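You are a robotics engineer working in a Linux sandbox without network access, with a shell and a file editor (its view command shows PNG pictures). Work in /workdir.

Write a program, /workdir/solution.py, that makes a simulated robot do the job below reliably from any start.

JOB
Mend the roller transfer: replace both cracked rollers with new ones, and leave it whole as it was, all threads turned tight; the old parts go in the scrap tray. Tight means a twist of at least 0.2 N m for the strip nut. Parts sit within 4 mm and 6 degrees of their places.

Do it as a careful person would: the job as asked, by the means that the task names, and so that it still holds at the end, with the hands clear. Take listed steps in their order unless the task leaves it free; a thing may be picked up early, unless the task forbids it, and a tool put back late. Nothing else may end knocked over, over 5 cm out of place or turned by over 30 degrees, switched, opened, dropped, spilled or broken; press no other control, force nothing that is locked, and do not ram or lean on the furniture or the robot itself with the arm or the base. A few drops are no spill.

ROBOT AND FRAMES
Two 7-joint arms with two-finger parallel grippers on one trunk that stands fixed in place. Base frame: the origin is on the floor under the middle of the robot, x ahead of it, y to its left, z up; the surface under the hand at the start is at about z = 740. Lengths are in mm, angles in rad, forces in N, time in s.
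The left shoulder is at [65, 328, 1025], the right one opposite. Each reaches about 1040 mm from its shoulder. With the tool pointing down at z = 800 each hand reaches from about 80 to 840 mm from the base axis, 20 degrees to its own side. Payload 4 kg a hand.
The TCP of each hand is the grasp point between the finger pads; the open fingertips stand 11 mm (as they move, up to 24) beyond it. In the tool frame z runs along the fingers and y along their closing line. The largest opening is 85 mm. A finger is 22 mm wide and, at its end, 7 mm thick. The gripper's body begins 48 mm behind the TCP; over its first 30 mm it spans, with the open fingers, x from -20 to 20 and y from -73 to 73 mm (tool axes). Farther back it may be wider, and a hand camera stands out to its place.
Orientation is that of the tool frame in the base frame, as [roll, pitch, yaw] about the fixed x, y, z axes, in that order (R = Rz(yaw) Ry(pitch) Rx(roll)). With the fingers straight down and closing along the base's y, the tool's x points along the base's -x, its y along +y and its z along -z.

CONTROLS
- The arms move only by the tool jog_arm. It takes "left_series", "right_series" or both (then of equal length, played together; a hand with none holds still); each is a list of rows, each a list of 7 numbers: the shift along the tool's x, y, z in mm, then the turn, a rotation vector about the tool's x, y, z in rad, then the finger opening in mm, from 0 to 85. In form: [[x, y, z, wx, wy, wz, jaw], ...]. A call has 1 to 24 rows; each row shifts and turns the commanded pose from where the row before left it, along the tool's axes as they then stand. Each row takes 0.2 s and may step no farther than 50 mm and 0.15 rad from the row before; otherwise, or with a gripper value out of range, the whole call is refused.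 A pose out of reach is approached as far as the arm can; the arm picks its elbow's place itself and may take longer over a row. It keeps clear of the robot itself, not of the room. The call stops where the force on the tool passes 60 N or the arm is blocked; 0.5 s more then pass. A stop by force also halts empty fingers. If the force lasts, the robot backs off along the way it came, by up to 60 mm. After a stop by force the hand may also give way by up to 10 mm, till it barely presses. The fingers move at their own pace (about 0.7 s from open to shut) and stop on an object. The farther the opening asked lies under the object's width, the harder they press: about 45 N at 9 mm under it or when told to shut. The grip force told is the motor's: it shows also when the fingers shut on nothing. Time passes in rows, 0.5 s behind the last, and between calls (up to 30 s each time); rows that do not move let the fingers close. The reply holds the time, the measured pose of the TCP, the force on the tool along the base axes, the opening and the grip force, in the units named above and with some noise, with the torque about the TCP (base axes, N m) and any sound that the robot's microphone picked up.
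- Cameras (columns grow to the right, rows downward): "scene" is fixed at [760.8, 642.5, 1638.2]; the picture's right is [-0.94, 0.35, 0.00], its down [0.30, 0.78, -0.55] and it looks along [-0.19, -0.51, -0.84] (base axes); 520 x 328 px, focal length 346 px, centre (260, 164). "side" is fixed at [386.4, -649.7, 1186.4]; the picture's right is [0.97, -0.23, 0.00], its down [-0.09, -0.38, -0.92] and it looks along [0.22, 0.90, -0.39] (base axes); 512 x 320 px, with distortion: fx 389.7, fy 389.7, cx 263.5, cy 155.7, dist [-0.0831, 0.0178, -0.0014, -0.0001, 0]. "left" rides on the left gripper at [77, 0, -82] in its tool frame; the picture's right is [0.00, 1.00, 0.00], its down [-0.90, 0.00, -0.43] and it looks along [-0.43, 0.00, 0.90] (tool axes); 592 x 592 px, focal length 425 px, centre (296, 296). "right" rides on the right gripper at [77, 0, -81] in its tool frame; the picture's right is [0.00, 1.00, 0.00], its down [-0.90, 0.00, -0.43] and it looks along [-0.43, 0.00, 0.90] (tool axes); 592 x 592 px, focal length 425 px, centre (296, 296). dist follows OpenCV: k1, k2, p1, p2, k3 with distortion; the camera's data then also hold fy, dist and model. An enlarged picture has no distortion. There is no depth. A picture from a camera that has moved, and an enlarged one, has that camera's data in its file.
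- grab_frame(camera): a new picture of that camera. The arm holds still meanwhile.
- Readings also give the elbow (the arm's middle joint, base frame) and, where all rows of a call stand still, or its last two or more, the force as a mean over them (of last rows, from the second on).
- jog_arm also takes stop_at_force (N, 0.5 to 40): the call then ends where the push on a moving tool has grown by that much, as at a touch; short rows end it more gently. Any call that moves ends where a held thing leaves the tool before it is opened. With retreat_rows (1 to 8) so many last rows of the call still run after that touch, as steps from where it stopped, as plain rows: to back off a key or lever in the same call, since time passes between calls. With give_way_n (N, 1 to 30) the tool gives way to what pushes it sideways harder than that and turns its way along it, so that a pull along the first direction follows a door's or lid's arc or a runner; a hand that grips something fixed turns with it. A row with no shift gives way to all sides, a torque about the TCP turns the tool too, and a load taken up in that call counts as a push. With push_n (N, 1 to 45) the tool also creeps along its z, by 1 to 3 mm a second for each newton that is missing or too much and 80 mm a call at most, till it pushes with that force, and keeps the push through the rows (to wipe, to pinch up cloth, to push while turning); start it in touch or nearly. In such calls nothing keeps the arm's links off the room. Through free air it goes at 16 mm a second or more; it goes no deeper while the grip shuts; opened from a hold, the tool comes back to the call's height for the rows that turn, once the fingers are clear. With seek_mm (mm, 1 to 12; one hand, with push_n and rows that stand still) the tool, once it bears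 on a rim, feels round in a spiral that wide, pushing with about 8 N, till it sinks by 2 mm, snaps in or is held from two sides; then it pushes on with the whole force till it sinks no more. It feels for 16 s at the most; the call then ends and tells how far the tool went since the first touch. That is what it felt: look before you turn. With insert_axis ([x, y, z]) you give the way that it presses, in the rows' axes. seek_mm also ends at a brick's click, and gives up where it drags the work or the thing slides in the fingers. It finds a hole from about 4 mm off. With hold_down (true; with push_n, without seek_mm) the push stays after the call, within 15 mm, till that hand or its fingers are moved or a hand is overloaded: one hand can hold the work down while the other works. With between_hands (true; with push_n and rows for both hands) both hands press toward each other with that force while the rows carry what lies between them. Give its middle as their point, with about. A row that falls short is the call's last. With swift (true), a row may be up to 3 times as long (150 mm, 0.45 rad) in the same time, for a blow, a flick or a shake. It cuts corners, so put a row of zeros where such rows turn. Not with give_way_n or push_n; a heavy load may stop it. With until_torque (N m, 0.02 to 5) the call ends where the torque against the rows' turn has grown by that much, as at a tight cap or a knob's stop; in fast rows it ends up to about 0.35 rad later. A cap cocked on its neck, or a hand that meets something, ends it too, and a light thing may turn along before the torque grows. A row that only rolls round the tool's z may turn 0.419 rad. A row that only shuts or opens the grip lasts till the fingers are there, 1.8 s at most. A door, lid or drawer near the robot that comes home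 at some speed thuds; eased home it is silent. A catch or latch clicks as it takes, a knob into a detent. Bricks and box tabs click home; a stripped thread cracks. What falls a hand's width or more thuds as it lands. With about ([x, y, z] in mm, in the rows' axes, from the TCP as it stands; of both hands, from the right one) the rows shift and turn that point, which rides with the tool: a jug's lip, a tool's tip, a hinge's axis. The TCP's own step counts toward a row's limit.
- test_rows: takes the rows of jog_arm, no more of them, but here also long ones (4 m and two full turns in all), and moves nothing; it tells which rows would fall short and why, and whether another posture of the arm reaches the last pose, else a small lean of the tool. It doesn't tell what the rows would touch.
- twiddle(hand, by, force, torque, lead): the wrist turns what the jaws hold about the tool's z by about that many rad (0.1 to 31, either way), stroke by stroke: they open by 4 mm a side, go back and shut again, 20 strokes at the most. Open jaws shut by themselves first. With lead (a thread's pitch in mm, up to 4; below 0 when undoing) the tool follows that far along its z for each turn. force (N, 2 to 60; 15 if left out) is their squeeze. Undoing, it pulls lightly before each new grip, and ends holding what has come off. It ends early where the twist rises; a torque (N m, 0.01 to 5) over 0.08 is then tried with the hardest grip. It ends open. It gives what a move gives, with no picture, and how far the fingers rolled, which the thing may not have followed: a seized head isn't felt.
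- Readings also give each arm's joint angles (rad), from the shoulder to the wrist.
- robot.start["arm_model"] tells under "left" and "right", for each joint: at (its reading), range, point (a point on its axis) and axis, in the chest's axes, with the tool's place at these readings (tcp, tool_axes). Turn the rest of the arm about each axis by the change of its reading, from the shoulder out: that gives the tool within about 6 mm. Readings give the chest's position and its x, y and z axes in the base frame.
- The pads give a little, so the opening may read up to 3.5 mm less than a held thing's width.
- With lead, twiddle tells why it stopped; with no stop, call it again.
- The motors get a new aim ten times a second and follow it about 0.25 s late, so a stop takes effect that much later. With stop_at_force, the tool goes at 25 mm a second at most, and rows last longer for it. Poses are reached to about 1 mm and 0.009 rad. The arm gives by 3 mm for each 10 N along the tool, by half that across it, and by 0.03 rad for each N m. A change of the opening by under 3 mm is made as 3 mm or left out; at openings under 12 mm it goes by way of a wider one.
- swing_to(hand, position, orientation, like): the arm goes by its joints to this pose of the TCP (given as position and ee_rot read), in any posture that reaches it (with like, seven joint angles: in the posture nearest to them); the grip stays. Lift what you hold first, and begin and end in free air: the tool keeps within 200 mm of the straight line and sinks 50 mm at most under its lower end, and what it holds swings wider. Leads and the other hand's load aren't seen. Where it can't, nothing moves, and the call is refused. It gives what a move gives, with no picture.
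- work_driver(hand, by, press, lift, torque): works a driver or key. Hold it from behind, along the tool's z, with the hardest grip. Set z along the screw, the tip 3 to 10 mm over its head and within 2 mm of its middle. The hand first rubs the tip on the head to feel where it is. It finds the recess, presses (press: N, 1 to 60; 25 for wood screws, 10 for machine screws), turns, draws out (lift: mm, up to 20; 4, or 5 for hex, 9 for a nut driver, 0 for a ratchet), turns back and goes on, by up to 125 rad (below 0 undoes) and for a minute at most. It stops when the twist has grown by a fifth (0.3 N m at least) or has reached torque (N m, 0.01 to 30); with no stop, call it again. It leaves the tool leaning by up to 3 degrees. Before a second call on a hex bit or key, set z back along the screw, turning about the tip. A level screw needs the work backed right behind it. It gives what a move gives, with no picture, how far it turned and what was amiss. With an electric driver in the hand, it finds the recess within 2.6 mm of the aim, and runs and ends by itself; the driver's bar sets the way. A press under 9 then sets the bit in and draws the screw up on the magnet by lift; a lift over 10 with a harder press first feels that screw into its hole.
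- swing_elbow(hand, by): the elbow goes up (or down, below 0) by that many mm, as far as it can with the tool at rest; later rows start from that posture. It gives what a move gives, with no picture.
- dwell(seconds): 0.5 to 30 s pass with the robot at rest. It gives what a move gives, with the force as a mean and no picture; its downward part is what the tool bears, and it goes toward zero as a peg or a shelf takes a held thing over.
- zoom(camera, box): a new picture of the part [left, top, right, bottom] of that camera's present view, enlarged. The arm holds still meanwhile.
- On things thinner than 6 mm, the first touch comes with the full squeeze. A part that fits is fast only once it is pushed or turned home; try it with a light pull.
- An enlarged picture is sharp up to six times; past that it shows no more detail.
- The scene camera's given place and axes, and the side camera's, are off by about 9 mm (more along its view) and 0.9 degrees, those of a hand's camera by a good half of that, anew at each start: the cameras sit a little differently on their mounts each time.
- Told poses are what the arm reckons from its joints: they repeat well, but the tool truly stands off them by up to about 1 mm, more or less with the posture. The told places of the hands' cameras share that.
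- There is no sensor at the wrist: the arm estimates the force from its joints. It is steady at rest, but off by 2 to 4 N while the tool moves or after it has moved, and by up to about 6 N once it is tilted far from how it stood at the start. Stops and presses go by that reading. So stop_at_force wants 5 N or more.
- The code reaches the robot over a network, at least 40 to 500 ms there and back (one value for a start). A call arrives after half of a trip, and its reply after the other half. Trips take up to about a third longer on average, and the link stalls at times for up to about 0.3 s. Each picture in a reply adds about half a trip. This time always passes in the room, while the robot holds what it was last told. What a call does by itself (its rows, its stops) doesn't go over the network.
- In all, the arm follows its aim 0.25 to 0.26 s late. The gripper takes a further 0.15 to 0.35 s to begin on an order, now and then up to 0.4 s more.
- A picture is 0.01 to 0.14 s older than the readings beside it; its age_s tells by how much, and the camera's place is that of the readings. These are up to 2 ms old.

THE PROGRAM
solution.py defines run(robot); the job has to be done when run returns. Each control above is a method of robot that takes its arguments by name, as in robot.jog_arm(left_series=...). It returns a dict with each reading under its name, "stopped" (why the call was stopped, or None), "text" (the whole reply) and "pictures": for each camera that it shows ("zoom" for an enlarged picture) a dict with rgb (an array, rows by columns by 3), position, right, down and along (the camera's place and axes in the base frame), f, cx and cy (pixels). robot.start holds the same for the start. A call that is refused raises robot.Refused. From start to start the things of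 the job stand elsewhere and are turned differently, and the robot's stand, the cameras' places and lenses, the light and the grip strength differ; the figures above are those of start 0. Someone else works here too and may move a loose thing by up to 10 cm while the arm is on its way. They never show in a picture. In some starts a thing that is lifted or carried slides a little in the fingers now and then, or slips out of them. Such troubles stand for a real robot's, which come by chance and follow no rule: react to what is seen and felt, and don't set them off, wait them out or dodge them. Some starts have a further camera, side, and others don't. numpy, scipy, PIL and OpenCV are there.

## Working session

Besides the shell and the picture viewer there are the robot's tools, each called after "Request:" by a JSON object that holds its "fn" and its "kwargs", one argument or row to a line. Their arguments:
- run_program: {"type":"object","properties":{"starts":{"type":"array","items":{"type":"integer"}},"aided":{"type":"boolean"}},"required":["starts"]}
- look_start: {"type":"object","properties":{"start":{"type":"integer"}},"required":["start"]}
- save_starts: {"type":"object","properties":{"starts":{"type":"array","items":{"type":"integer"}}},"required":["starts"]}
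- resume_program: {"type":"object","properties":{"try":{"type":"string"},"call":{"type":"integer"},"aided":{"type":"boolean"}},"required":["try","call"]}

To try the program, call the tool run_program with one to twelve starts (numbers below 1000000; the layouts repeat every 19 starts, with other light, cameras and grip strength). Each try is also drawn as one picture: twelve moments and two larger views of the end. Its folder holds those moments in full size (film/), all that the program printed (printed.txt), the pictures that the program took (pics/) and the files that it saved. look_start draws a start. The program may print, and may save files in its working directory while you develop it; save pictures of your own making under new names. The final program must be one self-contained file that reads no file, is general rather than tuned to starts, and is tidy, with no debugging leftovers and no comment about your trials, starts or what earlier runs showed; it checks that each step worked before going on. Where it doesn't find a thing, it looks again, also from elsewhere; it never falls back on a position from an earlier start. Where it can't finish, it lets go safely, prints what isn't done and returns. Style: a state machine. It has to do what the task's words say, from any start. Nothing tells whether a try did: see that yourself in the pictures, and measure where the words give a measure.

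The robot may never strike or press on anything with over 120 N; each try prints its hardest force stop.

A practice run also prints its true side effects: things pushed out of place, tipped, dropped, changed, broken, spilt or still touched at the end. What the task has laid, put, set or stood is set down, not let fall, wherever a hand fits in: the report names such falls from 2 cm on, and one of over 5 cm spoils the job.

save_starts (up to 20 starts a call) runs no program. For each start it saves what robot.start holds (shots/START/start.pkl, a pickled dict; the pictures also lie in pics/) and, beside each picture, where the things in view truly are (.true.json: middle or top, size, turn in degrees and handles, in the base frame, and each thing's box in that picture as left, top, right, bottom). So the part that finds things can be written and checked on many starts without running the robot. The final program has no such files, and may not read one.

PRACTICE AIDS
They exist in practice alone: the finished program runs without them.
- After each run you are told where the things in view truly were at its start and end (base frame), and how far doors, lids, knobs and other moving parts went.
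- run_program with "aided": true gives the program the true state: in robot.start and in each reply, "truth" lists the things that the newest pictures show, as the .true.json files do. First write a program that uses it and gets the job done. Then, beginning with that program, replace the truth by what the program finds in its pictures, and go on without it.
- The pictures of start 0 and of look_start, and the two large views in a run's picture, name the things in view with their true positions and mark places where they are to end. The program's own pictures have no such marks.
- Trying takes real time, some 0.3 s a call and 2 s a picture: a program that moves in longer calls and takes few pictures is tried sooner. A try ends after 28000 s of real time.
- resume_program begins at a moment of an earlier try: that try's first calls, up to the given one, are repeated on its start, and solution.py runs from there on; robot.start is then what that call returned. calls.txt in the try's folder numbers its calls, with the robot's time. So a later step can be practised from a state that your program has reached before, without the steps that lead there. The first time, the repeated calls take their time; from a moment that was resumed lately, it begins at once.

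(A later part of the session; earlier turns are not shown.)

```bash
cd /workdir && pkill -f nut2.py; f(){ grep -v '^      ' runs/014_start$1/log.txt | grep -v '^    v' ; }; f 16 | grep -B8 -A8 'did not get hold' | cut -c1-150; echo; echo ==== 18;  f 18 | grep -n -B12 -A3 'did not get hold' | cut -c1-150 | head -60
```

```text
STATE screw_on nut (x +69, y +0) #360 t811 wall 1423
    STROKES (0.15000000000000002, 1.5707963267948966)
    TIGHT True 0.69 24.8
STATE check_nut nut (x +69, y +0) #427 t1014 wall 1832
    SEEN nut (x +69, y +0) [738.83  50.09 805.79] tilt 0 err [-0.17  0.09  0.79] yaw -126.0 tilt 0
STATE fetch nut (x -69, y +0) #430 t1015 wall 1836
    SEEN nut (x -69, y +0) [432.34  96.43 748.09] tilt 1 err [-0.66  0.43  1.09] yaw 68.0 tilt 0
    GRIP left at [ 0.  0. 20.] yaw 0 z [ 0.  0. -1.] 38.0 short 0.0
fetch: the fingers did not get hold of the nut
STATE back_off nut (x -69, y +0) #437 t1032 wall 1854
STATE look_for_part nut (x -69, y +0) #440 t1041 wall 1864
    SEEN nut (x -69, y +0) [502.45 145.88 747.8 ] tilt 0 err [-0.55 -0.12  0.8 ] yaw 69.0 tilt 0
STATE fetch nut (x -69, y +0) #445 t1046 wall 1871
    SEEN nut (x -69, y +0) [502.38 145.94 747.85] tilt 0 err [-0.62 -0.06  0.85] yaw 69.0 tilt 0
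    GRIP left at [ 0.  0. 20.] yaw 0 z [ 0.  0. -1.] 38.0 short 0.0
STATE insert nut (x -69, y +0) #452 t1058 wall 1886
    HOLD nut (x -69, y +0) True [ 1.42  0.16 20.26] pitch 0.40 yaw -0.01 err [ 0.04 -0.56  1.14] yaw 175.0 tilt 1

==== 18
248-    LOWERED strip (x -69, y +0) 6.1
249-STATE fetch strip (x -69, y +0) #611 t1209 wall 1996
250-    SEEN strip (x -69, y +0) [366.13 -85.37 747.38] tilt 90 err [ 1.13 -1.37  0.38] yaw -91.0 tilt 90
251-STATE lay_right strip (x -69, y +0) #615 t1214 wall 2004
252-    GRIP right at [ 0. -0. 26.] yaw 90 z [ 0.  0. -1.] 28.0 short 0.9
253-STATE park strip (x -69, y +0) #622 t1230 wall 2021
254-    PLACE [-198.  -36.    6.] yaw 90 tool z [-0.84 -0.   -0.54]
255-    LOWERED strip (x -69, y +0) 9.0
256-STATE fetch strip (x -69, y +0) #628 t1241 wall 2037
257-    SEEN strip (x -69, y +0) [366.21 -67.91 746.66] tilt 90 err [ 0.21 15.09 -0.34] yaw -90.0 tilt 90
258-STATE lay_right strip (x -69, y +0) #632 t1246 wall 2045
259-    GRIP right at [ 0.  0. 26.] yaw 91 z [-0.  0. -1.] 28.0 short 0.0
260:lay_right: the fingers did not get hold of the strip
261-STATE back_off strip (x -69, y +0) #637 t1259 wall 2058
262-STATE look_for_part strip (x -69, y +0) #640 t1267 wall 2067
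263-    SEEN strip (x -69, y +0) [364.57 -84.25 747.13] tilt 90 err [ 1.57 -1.25  0.13] yaw -90.0 tilt 90
264-STATE fetch strip (x -69, y +0) #644 t1272 wall 2074
265-    SEEN strip (x -69, y +0) [364.58 -84.07 747.33] tilt 90 err [ 1.58 -1.07  0.33] yaw -90.0 tilt 90
266-STATE lay_right strip (x -69, y +0) #648 t1276 wall 2081
267-    GRIP right at [ 0. -0. 26.] yaw 91 z [-0.  0. -1.] 22.0 short 0.0
268:lay_right: the fingers did not get hold of the strip
269-STATE back_off strip (x -69, y +0) #653 t1289 wall 2094
270-STATE look_for_part strip (x -69, y +0) #656 t1297 wall 2101
271-    SEEN strip (x -69, y +0) [374.87 -83.57 747.32] tilt 90 err [ 0.87 -1.57  0.32] yaw -90.0 tilt 90
272-STATE fetch strip (x -69, y +0) #660 t1301 wall 2109
273-    SEEN strip (x -69, y +0) [374.9  -83.52 747.04] tilt 90 err [ 0.9  -1.52  0.04] yaw -90.0 tilt 90
274-STATE lay_right strip (x -69, y +0) #664 t1307 wall 2117
275-    GRIP right at [-0.  0. 26.] yaw 90 z [-0.  0. -1.] 28.0 short 0.0
276:lay_right: the fingers did not get hold of the strip
277-STATE back_off strip (x -69, y +0) #669 t1320 wall 2131
278-STATE look_for_part strip (x -69, y +0) #672 t1328 wall 2139
279-    SEEN strip (x -69, y +0) [390.61 -83.56 747.16] tilt 90 err [ 1.61 -1.56  0.16] yaw -90.0 tilt 90
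```

```bash
cd /workdir && f(){ grep -v '^      ' runs/014_start$1/log.txt | grep -v '^    v' ; }; f 17 | tail -42 | cut -c1-150; echo ==== 7; f 7 | grep -B2 -A4 'STATE drag_clear' | cut -c1-130 | head -70
```

```text
STATE insert strip (x +69, y +0) #505 t1104 wall 1819
    HOLD strip (x +69, y +0) True [ 1.91  0.22 22.54] pitch -0.30 yaw 0.04 err [ 0.52 -0.26  0.97] yaw -90.0 tilt 0
    SETTLED [ 0.28  0.55 -0.69  0.3   0.01 -0.28]
    LOWERED strip (x +69, y +0) 0.1
STATE look_for_part strip (x +69, y +0) #516 t1121 wall 1844
    SEEN strip (x +69, y +0) [638.36 -51.05 792.41] tilt 0 err [-0.64 -1.05  0.41] yaw -90.0 tilt 0
STATE fetch strip (x -69, y +0) #520 t1125 wall 1851
    SEEN strip (x -69, y +0) [385.47 -51.53 745.99] tilt 0 err [-0.53 -0.53 -0.01] yaw -90.0 tilt 0
    GRIP right at [ 0.    0.   23.22] yaw 90 z [-0.    0.3  -0.96] 28.0 short 0.0
STATE insert strip (x -69, y +0) #528 t1140 wall 1871
    HOLD strip (x -69, y +0) True [ 1.29  0.22 23.59] pitch 0.00 yaw 0.00 err [ 0.57 -0.15  0.36] yaw -90.0 tilt 0
    SETTLED [ 0.07  0.16  0.13 -0.11 -0.12  0.03]
    LOWERED strip (x -69, y +0) 3.2
STATE look_for_part strip (x -69, y +0) #536 t1154 wall 1891
    SEEN strip (x -69, y +0) [500.05 -51.25 795.22] tilt 1 err [-0.95 -1.25  1.22] yaw -90.0 tilt 7
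STATE fetch nut (x +69, y +0) #540 t1158 wall 1898
    SEEN nut (x +69, y +0) [429.09 -74.01 747.77] tilt 0 err [-0.91 -1.01  0.77] yaw -160.0 tilt 0
    GRIP right at [ 0.  0. 20.] yaw -0 z [ 0.  0. -1.] 38.0 short 0.0
STATE insert nut (x +69, y +0) #547 t1172 wall 1915
    HOLD nut (x +69, y +0) True [ 0.06  0.24 19.5 ] pitch -0.24 yaw -0.03 err [-0.6   0.09 -0.2 ] yaw 2.0 tilt 0
    SETTLED [-0.22 -0.01  0.05 -0.08  0.06  0.04]
    LOWERED nut (x +69, y +0) -0.4
STATE screw_on nut (x +69, y +0) #555 t1184 wall 1937
    STROKES (0.0, 4.71238898038469)
    TIGHT True 0.54 25.0
STATE check_nut nut (x +69, y +0) #599 t1330 wall 2160
    SEEN nut (x +69, y +0) [638.51 -50.82 805.8 ] tilt 0 err [-0.49 -0.82  0.8 ] yaw -35.0 tilt 0
STATE fetch nut (x -69, y +0) #602 t1334 wall 2167
    SEEN nut (x -69, y +0) [331.46  -6.68 747.95] tilt 0 err [-0.54 -1.68  0.95] yaw -157.0 tilt 0
    GRIP right at [ 0.  0. 20.] yaw -0 z [ 0.  0. -1.] 38.0 short 0.0
fetch: the nut (x -69, y +0) has slipped out of the fingers
STATE back_off nut (x -69, y +0) #609 t1348 wall 2181
STATE look_for_part nut (x -69, y +0) #611 t1354 wall 2187
    SEEN nut (x -69, y +0) [330.84   5.29 752.36] tilt 90 err [-0.16 -1.71  0.36] yaw -179.0 tilt 90
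STATE fetch nut (x -69, y +0) #617 t1364 wall 2215
    SEEN nut (x -69, y +0) [331.15   5.41 753.02] tilt 90 err [ 0.15 -1.59  1.02] yaw -179.0 tilt 90
STATE lay_right nut (x -69, y +0) #623 t1383 wall 2246
    GRIP right at [-2.31 -0.   20.97] yaw 91 z [ 0.01 -0.39 -0.92] 38.0 short 0.0
STATE park nut (x -69, y +0) #630 t1407 wall 2270
    PLACE [-238.    42.     7.5] yaw 180 tool z [-0.78  0.   -0.62]
    LOWERED nut (x -69, y +0) 1.1
time cap [('nut (x -69, y +0)', 'lying'), ('nut (x +69, y +0)', 'tight'), ('cracked roller (x +0, y +66)', 'scrapped'), ('cracked roller (x +0, y -66)
==== 7
    SEEN cracked roller (x +0, y -66) [641.39 316.78 756.84] tilt 3 err [0.39 0.78 3.84] yaw 95.0 tilt 92
    SEEN cracked roller (x +0, y -66) [641.2  314.93 752.48] tilt 0 err [ 0.2  -1.07 -0.52] yaw 95.0 tilt 92
STATE drag_clear cracked roller (x +0, y -66) #176 t447 wall 913
drag_clear: the fingertips did not meet the cracked roller (x +0, y -66)
STATE back_off cracked roller (x +0, y -66) #178 t453 wall 920
STATE look_for_part cracked roller (x +0, y -66) #181 t462 wall 928
    TRAY 1 [688.14 406.61 739.78   0.     0.     3.38] err [ 0.14 -1.39 -0.22] yaw -87.0 tilt 0
--
    SEEN cracked roller (x +0, y -66) [643.05 320.89 746.05] tilt 10 err [ 2.05  3.89 -6.95] yaw 95.0 tilt 99
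STATE lay_right cracked roller (x +0, y -66) #199 t487 wall 973
STATE drag_clear cracked roller (x +0, y -66) #199 t487 wall 973
STATE look_for_part cracked roller (x +0, y -66) #203 t496 wall 982
    TRAY 1 [687.94 406.83 739.63   0.     0.     3.35] err [-0.06 -1.17 -0.37] yaw -87.0 tilt 0
    SEEN cracked roller (x +0, y -66) [640.8  304.43 752.14] tilt 0 err [-0.2  -1.57 -0.86] yaw -85.0 tilt 45
STATE fetch cracked roller (x +0, y -66) #209 t504 wall 999
--
    SEEN white roller (x +0, y -66) [ 641.31 -106.17  753.55] tilt 0 err [-0.69  0.83  0.55] yaw -78.0 tilt 36
    SEEN white roller (x +0, y -66) [ 641.08 -104.81  748.26] tilt 0 err [-0.92  2.19 -4.74] yaw -78.0 tilt 36
STATE drag_clear white roller (x +0, y -66) #304 t654 wall 1196
STATE look_for_part white roller (x +0, y -66) #308 t665 wall 1206
    SEEN white roller (x +0, y -66) [ 638.23 -109.22  752.25] tilt 0 err [ 0.23  0.78 -0.75] yaw 101.0 tilt 117
STATE fetch white roller (x +0, y -66) #312 t670 wall 1213
    SEEN white roller (x +0, y -66) [ 638.44 -109.53  754.25] tilt 0 err [0.44 0.47 1.25] yaw 101.0 tilt 117
--
    SEEN white roller (x +0, y -66) [618.21  34.17 778.13] tilt 0 err [0.21 0.17 1.13] yaw 90.0 tilt 118
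    SEEN strip (x +69, y +0) [473.26  98.32 745.92] tilt 0 err [-0.74 -0.68 -0.08] yaw -90.0 tilt 0
STATE drag_clear strip (x +69, y +0) #340 t709 wall 1269
STATE look_for_part strip (x +69, y +0) #344 t718 wall 1280
    SEEN strip (x +69, y +0) [493.44  90.21 745.98] tilt 0 err [-0.56 -0.79 -0.02] yaw -89.0 tilt 0
STATE fetch strip (x +69, y +0) #348 t724 wall 1288
    SEEN strip (x +69, y +0) [493.36  90.13 745.75] tilt 0 err [-0.64 -0.87 -0.25] yaw -89.0 tilt 0
--
    SEEN strip (x +69, y +0) [688.77  99.45 791.28] tilt 0 err [-0.23 -0.55 -0.72] yaw -90.0 tilt 0
    SEEN strip (x -69, y +0) [434.65  97.28 746.42] tilt 0 err [-0.35 -0.72  0.42] yaw -90.0 tilt 0
STATE drag_clear strip (x -69, y +0) #375 t757 wall 1341
STATE look_for_part strip (x -69, y +0) #379 t766 wall 1355
    SEEN strip (x -69, y +0) [455.47  96.56 745.74] tilt 0 err [-0.53 -0.44 -0.26] yaw -90.0 tilt 0
STATE fetch strip (x -69, y +0) #387 t774 wall 1371
    SEEN strip (x -69, y +0) [455.66  96.44 745.95] tilt 0 err [-0.34 -0.56 -0.05] yaw -90.0 tilt 0
--
    SEEN strip (x -69, y +0) [549.71  99.18 791.86] tilt 0 err [-0.29 -0.82 -0.14] yaw -90.0 tilt 0
    SEEN nut (x +69, y +0) [380.63  54.75 747.45] tilt 0 err [-0.37 -0.25  0.45] yaw 157.0 tilt 0
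STATE drag_clear nut (x +69, y +0) #412 t805 wall 1443
STATE look_for_part nut (x +69, y +0) #416 t813 wall 1457
    SEEN nut (x +69, y +0) None None None
    SEEN nut (x +69, y +0) [400.56  55.08 747.6 ] tilt 0 err [-0.44 -0.92  0.6 ] yaw 157.0 tilt 0
STATE fetch nut (x +69, y +0) #427 t828 wall 1501
--
    SEEN nut (x +69, y +0) [688.34  99.24 805.25] tilt 0 err [-0.66 -0.76  0.25] yaw -126.0 tilt 0
    SEEN nut (x -69, y +0) [380.5  144.07 747.42] tilt 0 err [-0.5   0.07  0.42] yaw 68.0 tilt 0
STATE drag_clear nut (x -69, y +0) #506 t1013 wall 1819
STATE look_for_part nut (x -69, y +0) #510 t1021 wall 1831
    SEEN nut (x -69, y +0) None None None
    SEEN nut (x -69, y +0) [400.55 142.61 747.11] tilt 0 err [-0.45 -1.39  0.11] yaw 68.0 tilt 0
STATE fetch nut (x -69, y +0) #521 t1037 wall 1861
```

```bash
cd /workdir && f(){ grep -v '^      ' runs/014_start$1/log.txt | grep -v '^    v' ; }; f 18 | sed -n '222,249p' | cut -c1-140;  grep -E '^      #(61[89]|62[0-8]|63[5-7]|65[1-3]) ' runs/014_start18/log.txt | cut -c1-175; grep -h 'LOWERED strip' runs/01[0-4]_*/log.txt | awk '{print $NF}' | sort -n | uniq -c | awk '{printf "%s:%s ", $2,$1}'
```

```text
    GRIP right at [-0.  0. 20.] yaw 86 z [ 0.  0. -1.] 22.0 short 0.0
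STATE park strip (x +69, y +0) #551 t1109 wall 1858
    PLACE [-146.   -2.    6.] yaw 90 tool z [-0.  0. -1.]
    LOWERED strip (x +69, y +0) 0.4
STATE fetch strip (x +69, y +0) #555 t1117 wall 1867
    SEEN strip (x +69, y +0) [424.29 -51.27 745.75] tilt 0 err [ 1.29 -1.27 -0.25] yaw -90.0 tilt 0
    GRIP right at [ 0.   -0.   23.22] yaw 91 z [-0.    0.3  -0.96] 28.0 short 0.0
STATE insert strip (x +69, y +0) #563 t1129 wall 1882
    HOLD strip (x +69, y +0) True [ 1.54  0.86 22.21] pitch -0.41 yaw -0.30 err [ 1.67 -0.01  0.99] yaw -90.0 tilt 0
    SETTLED [ 0.16 -0.1   0.09 -0.22 -0.16 -0.15]
    LOWERED strip (x +69, y +0) 0.7
STATE look_for_part strip (x +69, y +0) #574 t1143 wall 1903
    SEEN strip (x +69, y +0) [640.85 -52.05 793.46] tilt 0 err [ 0.85 -2.05  1.46] yaw -90.0 tilt 0
STATE fetch strip (x -69, y +0) #578 t1147 wall 1909
    SEEN strip (x -69, y +0) [380.12 -34.9  745.93] tilt 90 err [ 2.12 16.1  -1.07] yaw -94.0 tilt 90
STATE lay_right strip (x -69, y +0) #582 t1152 wall 1917
    GRIP right at [-0.  0. 26.] yaw 86 z [ 0.  0. -1.] 28.0 short 0.0
STATE park strip (x -69, y +0) #589 t1167 wall 1935
    PLACE [-292.   -2.    6.] yaw 90 tool z [-0.84 -0.   -0.54]
    LOWERED strip (x -69, y +0) 4.5
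STATE fetch strip (x -69, y +0) #594 t1177 wall 1950
    SEEN strip (x -69, y +0) [272.51 -68.75 746.3 ] tilt 90 err [ 0.51 -0.75 -0.7 ] yaw -90.0 tilt 90
STATE lay_right strip (x -69, y +0) #598 t1182 wall 1958
    GRIP right at [ 0. -0. 26.] yaw 91 z [-0.  0. -1.] 28.0 short 0.0
STATE park strip (x -69, y +0) #605 t1199 wall 1977
    PLACE [-198.  -36.    6.] yaw 90 tool z [-0.84 -0.   -0.54]
    LOWERED strip (x -69, y +0) 6.1
STATE fetch strip (x -69, y +0) #611 t1209 wall 1996
      #618 t1223 r jog_a n15  p[367.1, -85.9, 800.8] F[1.5, 1.2, 0.5] M[-0.22, 0.11, 0.04] w28.5/0.1 q 0.6 0.6 -0.1 2.0 0.1 0.6 0.8 
      #619 t1225 r jog_a n10 {'stop_at_force': 7.0} p[367.1, -85.7, 773.4] F[2.0, 0.3, -0.2] M[-0.15, 0.23, 0.12] w28.5/0.1 q 0.6 0.6 -0.1 2.0 0.1 0.5 0.8 
      #620 t1227 r jog_a n1  p[366.9, -86.0, 773.3] F[2.1, 0.9, -0.7] M[-0.1, 0.29, 0.14] w12.1/42.6 q 0.6 0.6 -0.1 2.0 0.1 0.5 0.8 
      #621 t1229 r jog_a n10 {'stop_at_force': 25} p[366.8, -86.1, 802.7] F[1.9, 0.9, -1.9] M[-0.12, 0.3, 0.02] w12.1/42.7 q 0.6 0.6 -0.1 2.0 0.1 0.6 0.8 
      #622 t1230 r jog_a n3  p[367.7, -86.3, 862.1] F[1.3, -0.2, 0.0] M[-0.01, 0.1, 0.06] w12.1/43.2 q 0.6 0.5 -0.1 1.9 0.1 0.7 0.8 
      #623 t1234 r jog_a n11  p[395.7, -85.6, 782.9] F[2.9, -0.6, 0.3] M[0.06, 0.01, -0.14] w12.1/43.0 q 0.3 1.3 -0.2 1.0 -0.2 1.8 1.1 
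      #624 t1236 r jog_a n10 {'stop_at_force': 7.0} p[394.7, -85.2, 767.9] F[4.0, 1.6, 0.6] M[-0.15, 0.09, 0.17] w12.1/43.1 q 0.3 1.3 -0.2 1.0 -0.2 1.8 1.2 ["stopped in row 8 
      #625 t1237 r jog_a n4 {'stop_at_force': 7.0} p[394.6, -85.5, 768.6] F[1.1, 1.6, 2.1] M[-0.19, -0.15, 0.18] w12.1/43.0 q 0.3 1.3 -0.2 1.0 -0.2 1.8 1.1 ["stopped in row 2 
      #626 t1238 r jog_a n1  p[394.4, -85.2, 768.6] F[0.6, 2.6, 4.1] M[-0.23, -0.26, 0.35] w21.7/0.0 q 0.3 1.3 -0.2 1.0 -0.2 1.8 1.1 
      #627 t1240 r jog_a n6  p[399.6, -85.4, 791.0] F[-7.7, 0.2, -6.0] M[0.07, 0.77, -0.17] w21.1/0.1 q 0.3 1.3 -0.2 0.9 -0.2 1.9 1.1 
      #628 t1241 r jog_a n1  p[399.8, -85.8, 793.4] F[-18.1, -0.2, -12.1] M[0.05, 1.59, -0.25] w20.5/0.2 q 0.3 1.3 -0.2 0.9 -0.2 1.9 1.1 
      #635 t1255 r jog_a n15  p[373.0, -68.0, 804.4] F[2.3, 1.0, -0.1] M[-0.15, 0.25, 0.09] w27.6/0.1 q 0.6 0.6 -0.1 2.0 0.1 0.6 0.7 
      #636 t1257 r jog_a n10 {'stop_at_force': 7.0} p[374.0, -68.0, 777.5] F[0.6, -0.1, 4.9] M[-0.15, 0.17, 0.08] w27.9/0.5 q 0.7 0.6 -0.1 2.0 0.1 0.5 0.7 
      #637 t1259 r jog_a n1  p[374.1, -67.6, 777.7] F[0.7, 0.2, 5.6] M[-0.19, 0.18, 0.12] w0.0/35.3 q 0.7 0.6 -0.1 2.0 0.1 0.5 0.7 
      #651 t1285 r jog_a n15  p[371.5, -84.4, 804.3] F[2.8, 0.5, 0.6] M[-0.06, 0.39, 0.02] w22.0/0.0 q 0.6 0.6 -0.1 2.0 0.1 0.5 0.8 
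      #652 t1287 r jog_a n10 {'stop_at_force': 7.0} p[372.1, -84.4, 778.0] F[2.2, -0.7, 4.5] M[0.1, 0.4, 0.08] w22.0/0.5 q 0.6 0.6 -0.1 2.0 0.1 0.4 0.8 
      #653 t1289 r jog_a n1  p[372.2, -84.1, 777.5] F[0.5, 0.7, 3.7] M[-0.05, 0.14, 0.02] w0.0/32.5 q 0.6 0.6 -0.1 2.0 0.1 0.5 0.8 
-0.6:1 -0.5:1 -0.3:1 -0.2:3 -0.1:4 -0.0:4 0.0:4 0.1:13 0.2:8 0.3:13 0.4:11 0.5:6 0.6:5 0.7:6 0.8:5 0.9:8 1.0:6 1.2:6 1.5:2 1.7:1 1.8:2 1.9:1 2.0:1 2.3:1 2.5:1 3.2:1 3.5:1 4.5:2 6.1:1 6.2:1 9.0:1 9.6:1 10.1:1 
```

```bash
cd /workdir && grep -E '^    v.*#(53[6-9]|540|60[0-2]) ' runs/014_start17/log.txt;  grep -E '^    v.*#(6[23][0-9]|64[0-9]) ' runs/014_start18/log.txt
```

```text
    v142 #538 r close strip f425 at [501.06 -59.03 943.04]
    v143 #540 r close strip f425 at [576.51 -60.56 920.97]
    v148 #601 r close nut f425 at [631.88 -50.02 958.05]
    v149 #602 r close nut f2566 at [631.97 -50.12 958.05]
    v158 #630 r close strip f425 at [376.69 -93.04 896.59]
    v159 #632 r close strip f425 at [448.21 -91.02 878.68]
    v160 #634 r overview f425 at [ 354.19  -50.44 1022.82]
    v161 #642 r close strip f425 at [370.19 -75.57 896.47]
    v162 #644 r close strip f425 at [445.72 -75.08 880.  ]
    v163 #646 r close strip f425 at [368.25 -92.19 896.04]
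    v164 #648 r close strip f425 at [445.97 -90.71 879.26]
```

```bash
cd /workdir && python3 dev/off.py 3 480 014_start17:142,143 014_start18:158,159,160,153
```

```text
(no output)
```

View /workdir/v/t.png

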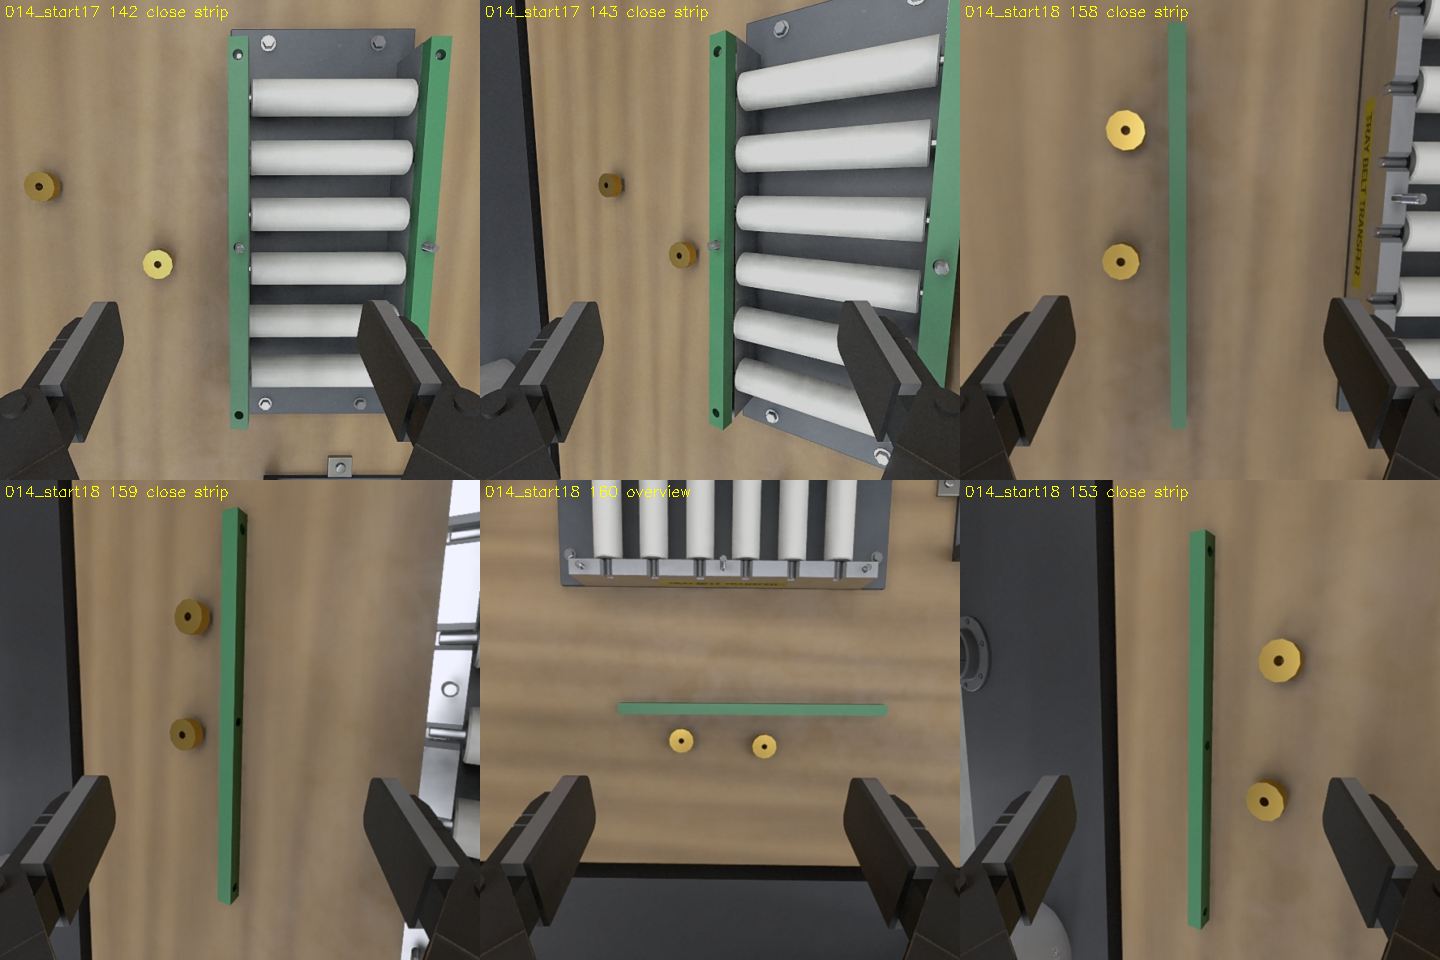

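```bash
cd /workdir && for f in runs/01[0-4]_*/log.txt; do grep -v '^      ' $f | grep -v '^    v' | grep -v STATE | awk -v f=$f '/GRIP.* 26\./{c=4; printf "\n%s ", f; next} c>0{c--; gsub(/ +/," "); sub(/\(x[^)]*\)/,""); sub(/err.*yaw/,""); printf "|%s", substr($0,1,75); if(/SEEN/)c=0}'; done; echo
```

```text
runs/014_start13/log.txt | PLACE [-196. -2. 6.] yaw 90 tool z [-0.84 0. -0.54]|chaos drops strip  at [-168. 41. 40.]|park: the strip  has slipped out of the fingers| SEEN strip  [367.23 48.5 746.31] tilt 90  90.0 tilt 90
runs/014_start13/log.txt | PLACE [-194. 42. 6.] yaw 90 tool z [-0.84 0. -0.54]|chaos drops strip  at [-166. 41. 51.]|park: the strip  has slipped out of the fingers| SEEN strip  [360.98 91.19 745.59] tilt 0  -90.0 tilt 0
runs/014_start18/log.txt | PLACE [-292. -2. 6.] yaw 90 tool z [-0.84 -0. -0.54]| LOWERED strip  4.5| SEEN strip  [272.51 -68.75 746.3 ] tilt 90  -90.0 tilt 90
runs/014_start18/log.txt | PLACE [-198. -36. 6.] yaw 90 tool z [-0.84 -0. -0.54]| LOWERED strip  6.1| SEEN strip  [366.13 -85.37 747.38] tilt 90  -91.0 tilt 90
runs/014_start18/log.txt | PLACE [-198. -36. 6.] yaw 90 tool z [-0.84 -0. -0.54]| LOWERED strip  9.0| SEEN strip  [366.21 -67.91 746.66] tilt 90  -90.0 tilt 90
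runs/014_start18/log.txt |lay_right: the fingers did not get hold of the strip| SEEN strip  [364.57 -84.25 747.13] tilt 90  -90.0 tilt 90
runs/014_start18/log.txt |lay_right: the fingers did not get hold of the strip| SEEN strip  [374.87 -83.57 747.32] tilt 90  -90.0 tilt 90
runs/014_start18/log.txt |lay_right: the fingers did not get hold of the strip| SEEN strip  [390.61 -83.56 747.16] tilt 90  -90.0 tilt 90
runs/014_start18/log.txt | PLACE [-198. -36. 6.] yaw 90 tool z [-0.84 -0. -0.54]| LOWERED strip  6.2| SEEN strip  [365.38 -85.3 748.16] tilt 90  -90.0 tilt 90
runs/014_start18/log.txt | PLACE [-198. -36. 6.] yaw 90 tool z [-0.84 -0. -0.54]| LOWERED strip  10.1|park: something is in the way under the strip | PLACE [-292. -6. 6.] yaw 90 tool z [-0.84 -0. -0.54]
```

```bash
cd /workdir && for f in runs/0[01][0-9]_*/log.txt; do grep -v '^      ' $f | grep -v '^    v' | awk -v f=$f '/^STATE/{st=$2} /HOLD/{h=$0} /SETTLED/{s=$0} /LOWERED strip/{if(st=="insert" && $NF>1.3){printf "\n%s %s\n%s\n%s\n", f,$0,h,s; c=1; next}} c==1&&/SEEN/{print; c=0}'; done | cut -c1-150; grep -h "LOWERED nut" runs/01[0-4]_*/log.txt | awk '{print $NF}' | sort -n | uniq -c | awk '{printf "%s:%s ", $2,$1}'; echo;  grep -h "LOWERED white" runs/01[0-4]_*/log.txt | awk '{print $NF}' | sort -n | uniq -c | awk '{printf "%s:%s ", $2,$1}'
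```

```text
runs/013_start14/log.txt     LOWERED strip (x -69, y +0) 9.6
    HOLD strip (x -69, y +0) True [ 1.22 -0.13 22.89] pitch 0.07 yaw 0.07 err [ 0.45 -0.08  0.95] yaw -90.0 tilt 0
    SETTLED [-0.93  0.19 -0.24 -0.34  0.34 -0.13]
    SEEN strip (x -69, y +0) [500.77 -50.2  792.52] tilt 0 err [ 0.77 -0.2   0.52] yaw -90.0 tilt 0

runs/014_start0/log.txt     LOWERED strip (x -69, y +0) 3.5
    HOLD strip (x -69, y +0) True [ 0.54 -0.61 21.85] pitch -0.27 yaw 0.21 err [ 0.8  -0.59  1.53] yaw -90.0 tilt 0
    SETTLED [-0.12 -0.05  0.52  0.16 -0.14  0.01]
    SEEN strip (x -69, y +0) [551.3  149.85 792.82] tilt 0 err [0.3  0.85 0.82] yaw -90.0 tilt 0

runs/014_start17/log.txt     LOWERED strip (x -69, y +0) 3.2
    HOLD strip (x -69, y +0) True [ 1.29  0.22 23.59] pitch 0.00 yaw 0.00 err [ 0.57 -0.15  0.36] yaw -90.0 tilt 0
    SETTLED [ 0.07  0.16  0.13 -0.11 -0.12  0.03]
    SEEN strip (x -69, y +0) [500.05 -51.25 795.22] tilt 1 err [-0.95 -1.25  1.22] yaw -90.0 tilt 7
-5.6:1 -4.4:1 -4.0:1 -1.1:1 -1.0:1 -0.9:1 -0.6:1 -0.4:4 -0.3:4 -0.2:4 -0.1:6 -0.0:2 0.1:6 0.2:6 0.3:10 0.4:6 0.5:10 0.6:9 0.7:7 0.8:7 0.9:3 1.0:5 1.1:1 1.2:1 1.3:3 1.6:1 2.1:3 2.2:1 4.0:1 5.6:1 8.5:1 
-1.8:1 -1.5:1 -1.4:1 -0.9:2 -0.4:3 -0.3:1 -0.1:2 0.0:1 0.1:1 0.2:2 0.3:2 0.4:2 0.5:4 0.6:2 0.7:5 0.8:3 0.9:7 1.0:6 1.1:8 1.2:1 1.3:8 1.4:3 1.5:1 1.6:1 1.7:3 1.8:2 20.1:1 
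```

```bash
cd /workdir && grep -A14 'STATE look_for_part nut (x +69, y +0) #416' runs/014_start7/log.txt | cut -c1-170; f(){ grep -v '^      ' runs/014_start$1/log.txt | grep -v '^    v' ; }; f 0 | grep -B5 -A5 'met something' | cut -c1-150; f 7 | grep -B8 'STATE drag_clear cracked roller (x +0, y -66) #176' | cut -c1-150;  grep -E '^    v.*#(16[89]|17[0-9]|19[0-9]) ' runs/014_start7/log.txt
```

```text
STATE look_for_part nut (x +69, y +0) #416 t813 wall 1457
      #417 t815 l jog_a n6  p[375.1, 55.2, 894.0] F[-1.1, 2.0, 0.0] M[-0.26, -0.12, -0.16] w85.3/0.1 q 1.2 0.4 0.4 2.1 0.2 0.5 -0.9 
    v115 #418 l close nut f425 at [374.69  55.02 893.81]
    v116 #419 l close nut f2566 at [374.47  54.9  893.52]
      fit 1 nut_model [398.98  55.65 747.53] up [ 0.19 -0.09  0.98] yaw -38 0.5
      #420 t820 l jog_a n4  p[392.5, -21.9, 871.6] F[-0.9, 0.8, 0.0] M[-0.1, 0.04, -0.16] w85.3/0.0 q 1.4 0.8 0.4 1.4 0.2 1.3 -1.0 
    v117 #421 l close nut f425 at [392.42 -21.83 871.46]
    v118 #422 l close nut f2566 at [392.43 -21.75 871.35]
      fit 2 nut_model [400.05  55.3  748.13] up [ 0.06 -0.04  1.  ] yaw -37 0.32
    SEEN nut (x +69, y +0) None None None
      #423 t827 l jog_a n4  p[393.9, 61.4, 1018.3] F[-1.4, 0.7, 0.4] M[-0.17, -0.18, -0.07] w85.3/0.1 q 1.2 0.2 0.4 1.8 0.2 1.0 -0.9 
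    v119 #424 l overview f425 at [ 393.6    61.73 1018.15]
      #425 t828 l jog_a n3  p[393.9, 54.8, 893.0] F[-2.5, 1.7, 0.9] M[-0.2, -0.31, -0.15] w85.3/0.0 q 1.2 0.4 0.4 2.0 0.1 0.6 -0.9 
    v120 #426 l close nut f425 at [393.46  54.84 892.78]
    v121 #427 l close nut f2566 at [393.41  54.62 893.05]
    LOWERED white roller (x +0, y +22) 1.4
STATE look_for_part nut (x +69, y +0) #210 t510 wall 1028
    SEEN nut (x +69, y +0) [580.06 157.54 754.21] tilt 1 err [0.06 0.54 1.21] yaw 137.0 tilt 0
STATE lay_right nut (x +69, y +0) #213 t513 wall 1035
    GRIP left at [ 2.51  0.   27.19] yaw -123 z [-0.43 -0.65 -0.62] 32.0 short 0.0
lay_right: the fingers met something on their way to the nut
STATE back_off nut (x +69, y +0) #218 t525 wall 1049
STATE look_for_part nut (x +69, y +0) #220 t532 wall 1055
    SEEN nut (x +69, y +0) [579.85 157.31 754.21] tilt 1 err [-0.15  0.31  1.21] yaw 137.0 tilt 0
STATE lay_right nut (x +69, y +0) #223 t536 wall 1061
STATE drag_clear nut (x +69, y +0) #223 t536 wall 1062
STATE scrap cracked roller (x +0, y -66) #161 t427 wall 872
chaos drops cracked roller (x +0, y -66) at [ 43. 186. 127.]
scrap: the cracked roller (x +0, y -66) has slipped out of the fingers
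STATE back_off cracked roller (x +0, y -66) #164 t432 wall 877
STATE look_for_part cracked roller (x +0, y -66) #164 t432 wall 877
    TRAY 1 [688.13 402.29 739.79   0.     0.     4.7 ] err [-0.87 -0.71 -0.21] yaw -85.0 tilt 0
    SEEN cracked roller (x +0, y -66) [641.39 316.78 756.84] tilt 3 err [0.39 0.78 3.84] yaw 95.0 tilt 92
    SEEN cracked roller (x +0, y -66) [641.2  314.93 752.48] tilt 0 err [ 0.2  -1.07 -0.52] yaw 95.0 tilt 92
STATE drag_clear cracked roller (x +0, y -66) #176 t447 wall 913
    v042 #168 l close cracked roller f425 at [657.26 284.55 895.3 ]
    v043 #170 l close cracked roller f425 at [635.89 310.91 895.27]
    v044 #172 l close cracked roller f425 at [626.53 388.03 867.03]
    v045 #174 l close cracked roller f425 at [636.34 315.61 893.76]
    v046 #176 l close cracked roller f425 at [629.58 386.88 871.14]
    v051 #191 l close cracked roller f425 at [637.72 319.52 895.02]
    v052 #193 l close cracked roller f425 at [633.41 392.96 866.61]
    v053 #195 l overview f425 at [ 588.14  327.51 1018.63]
    v054 #197 l close cracked roller f425 at [635.76 320.37 898.71]
    v055 #199 l close cracked roller f425 at [632.42 394.42 866.5 ]
```

```bash
cd /workdir && python3 dev/off.py 4 380 014_start7:115,116,118,121,45,46,54,55
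```

```text
(no output)
```

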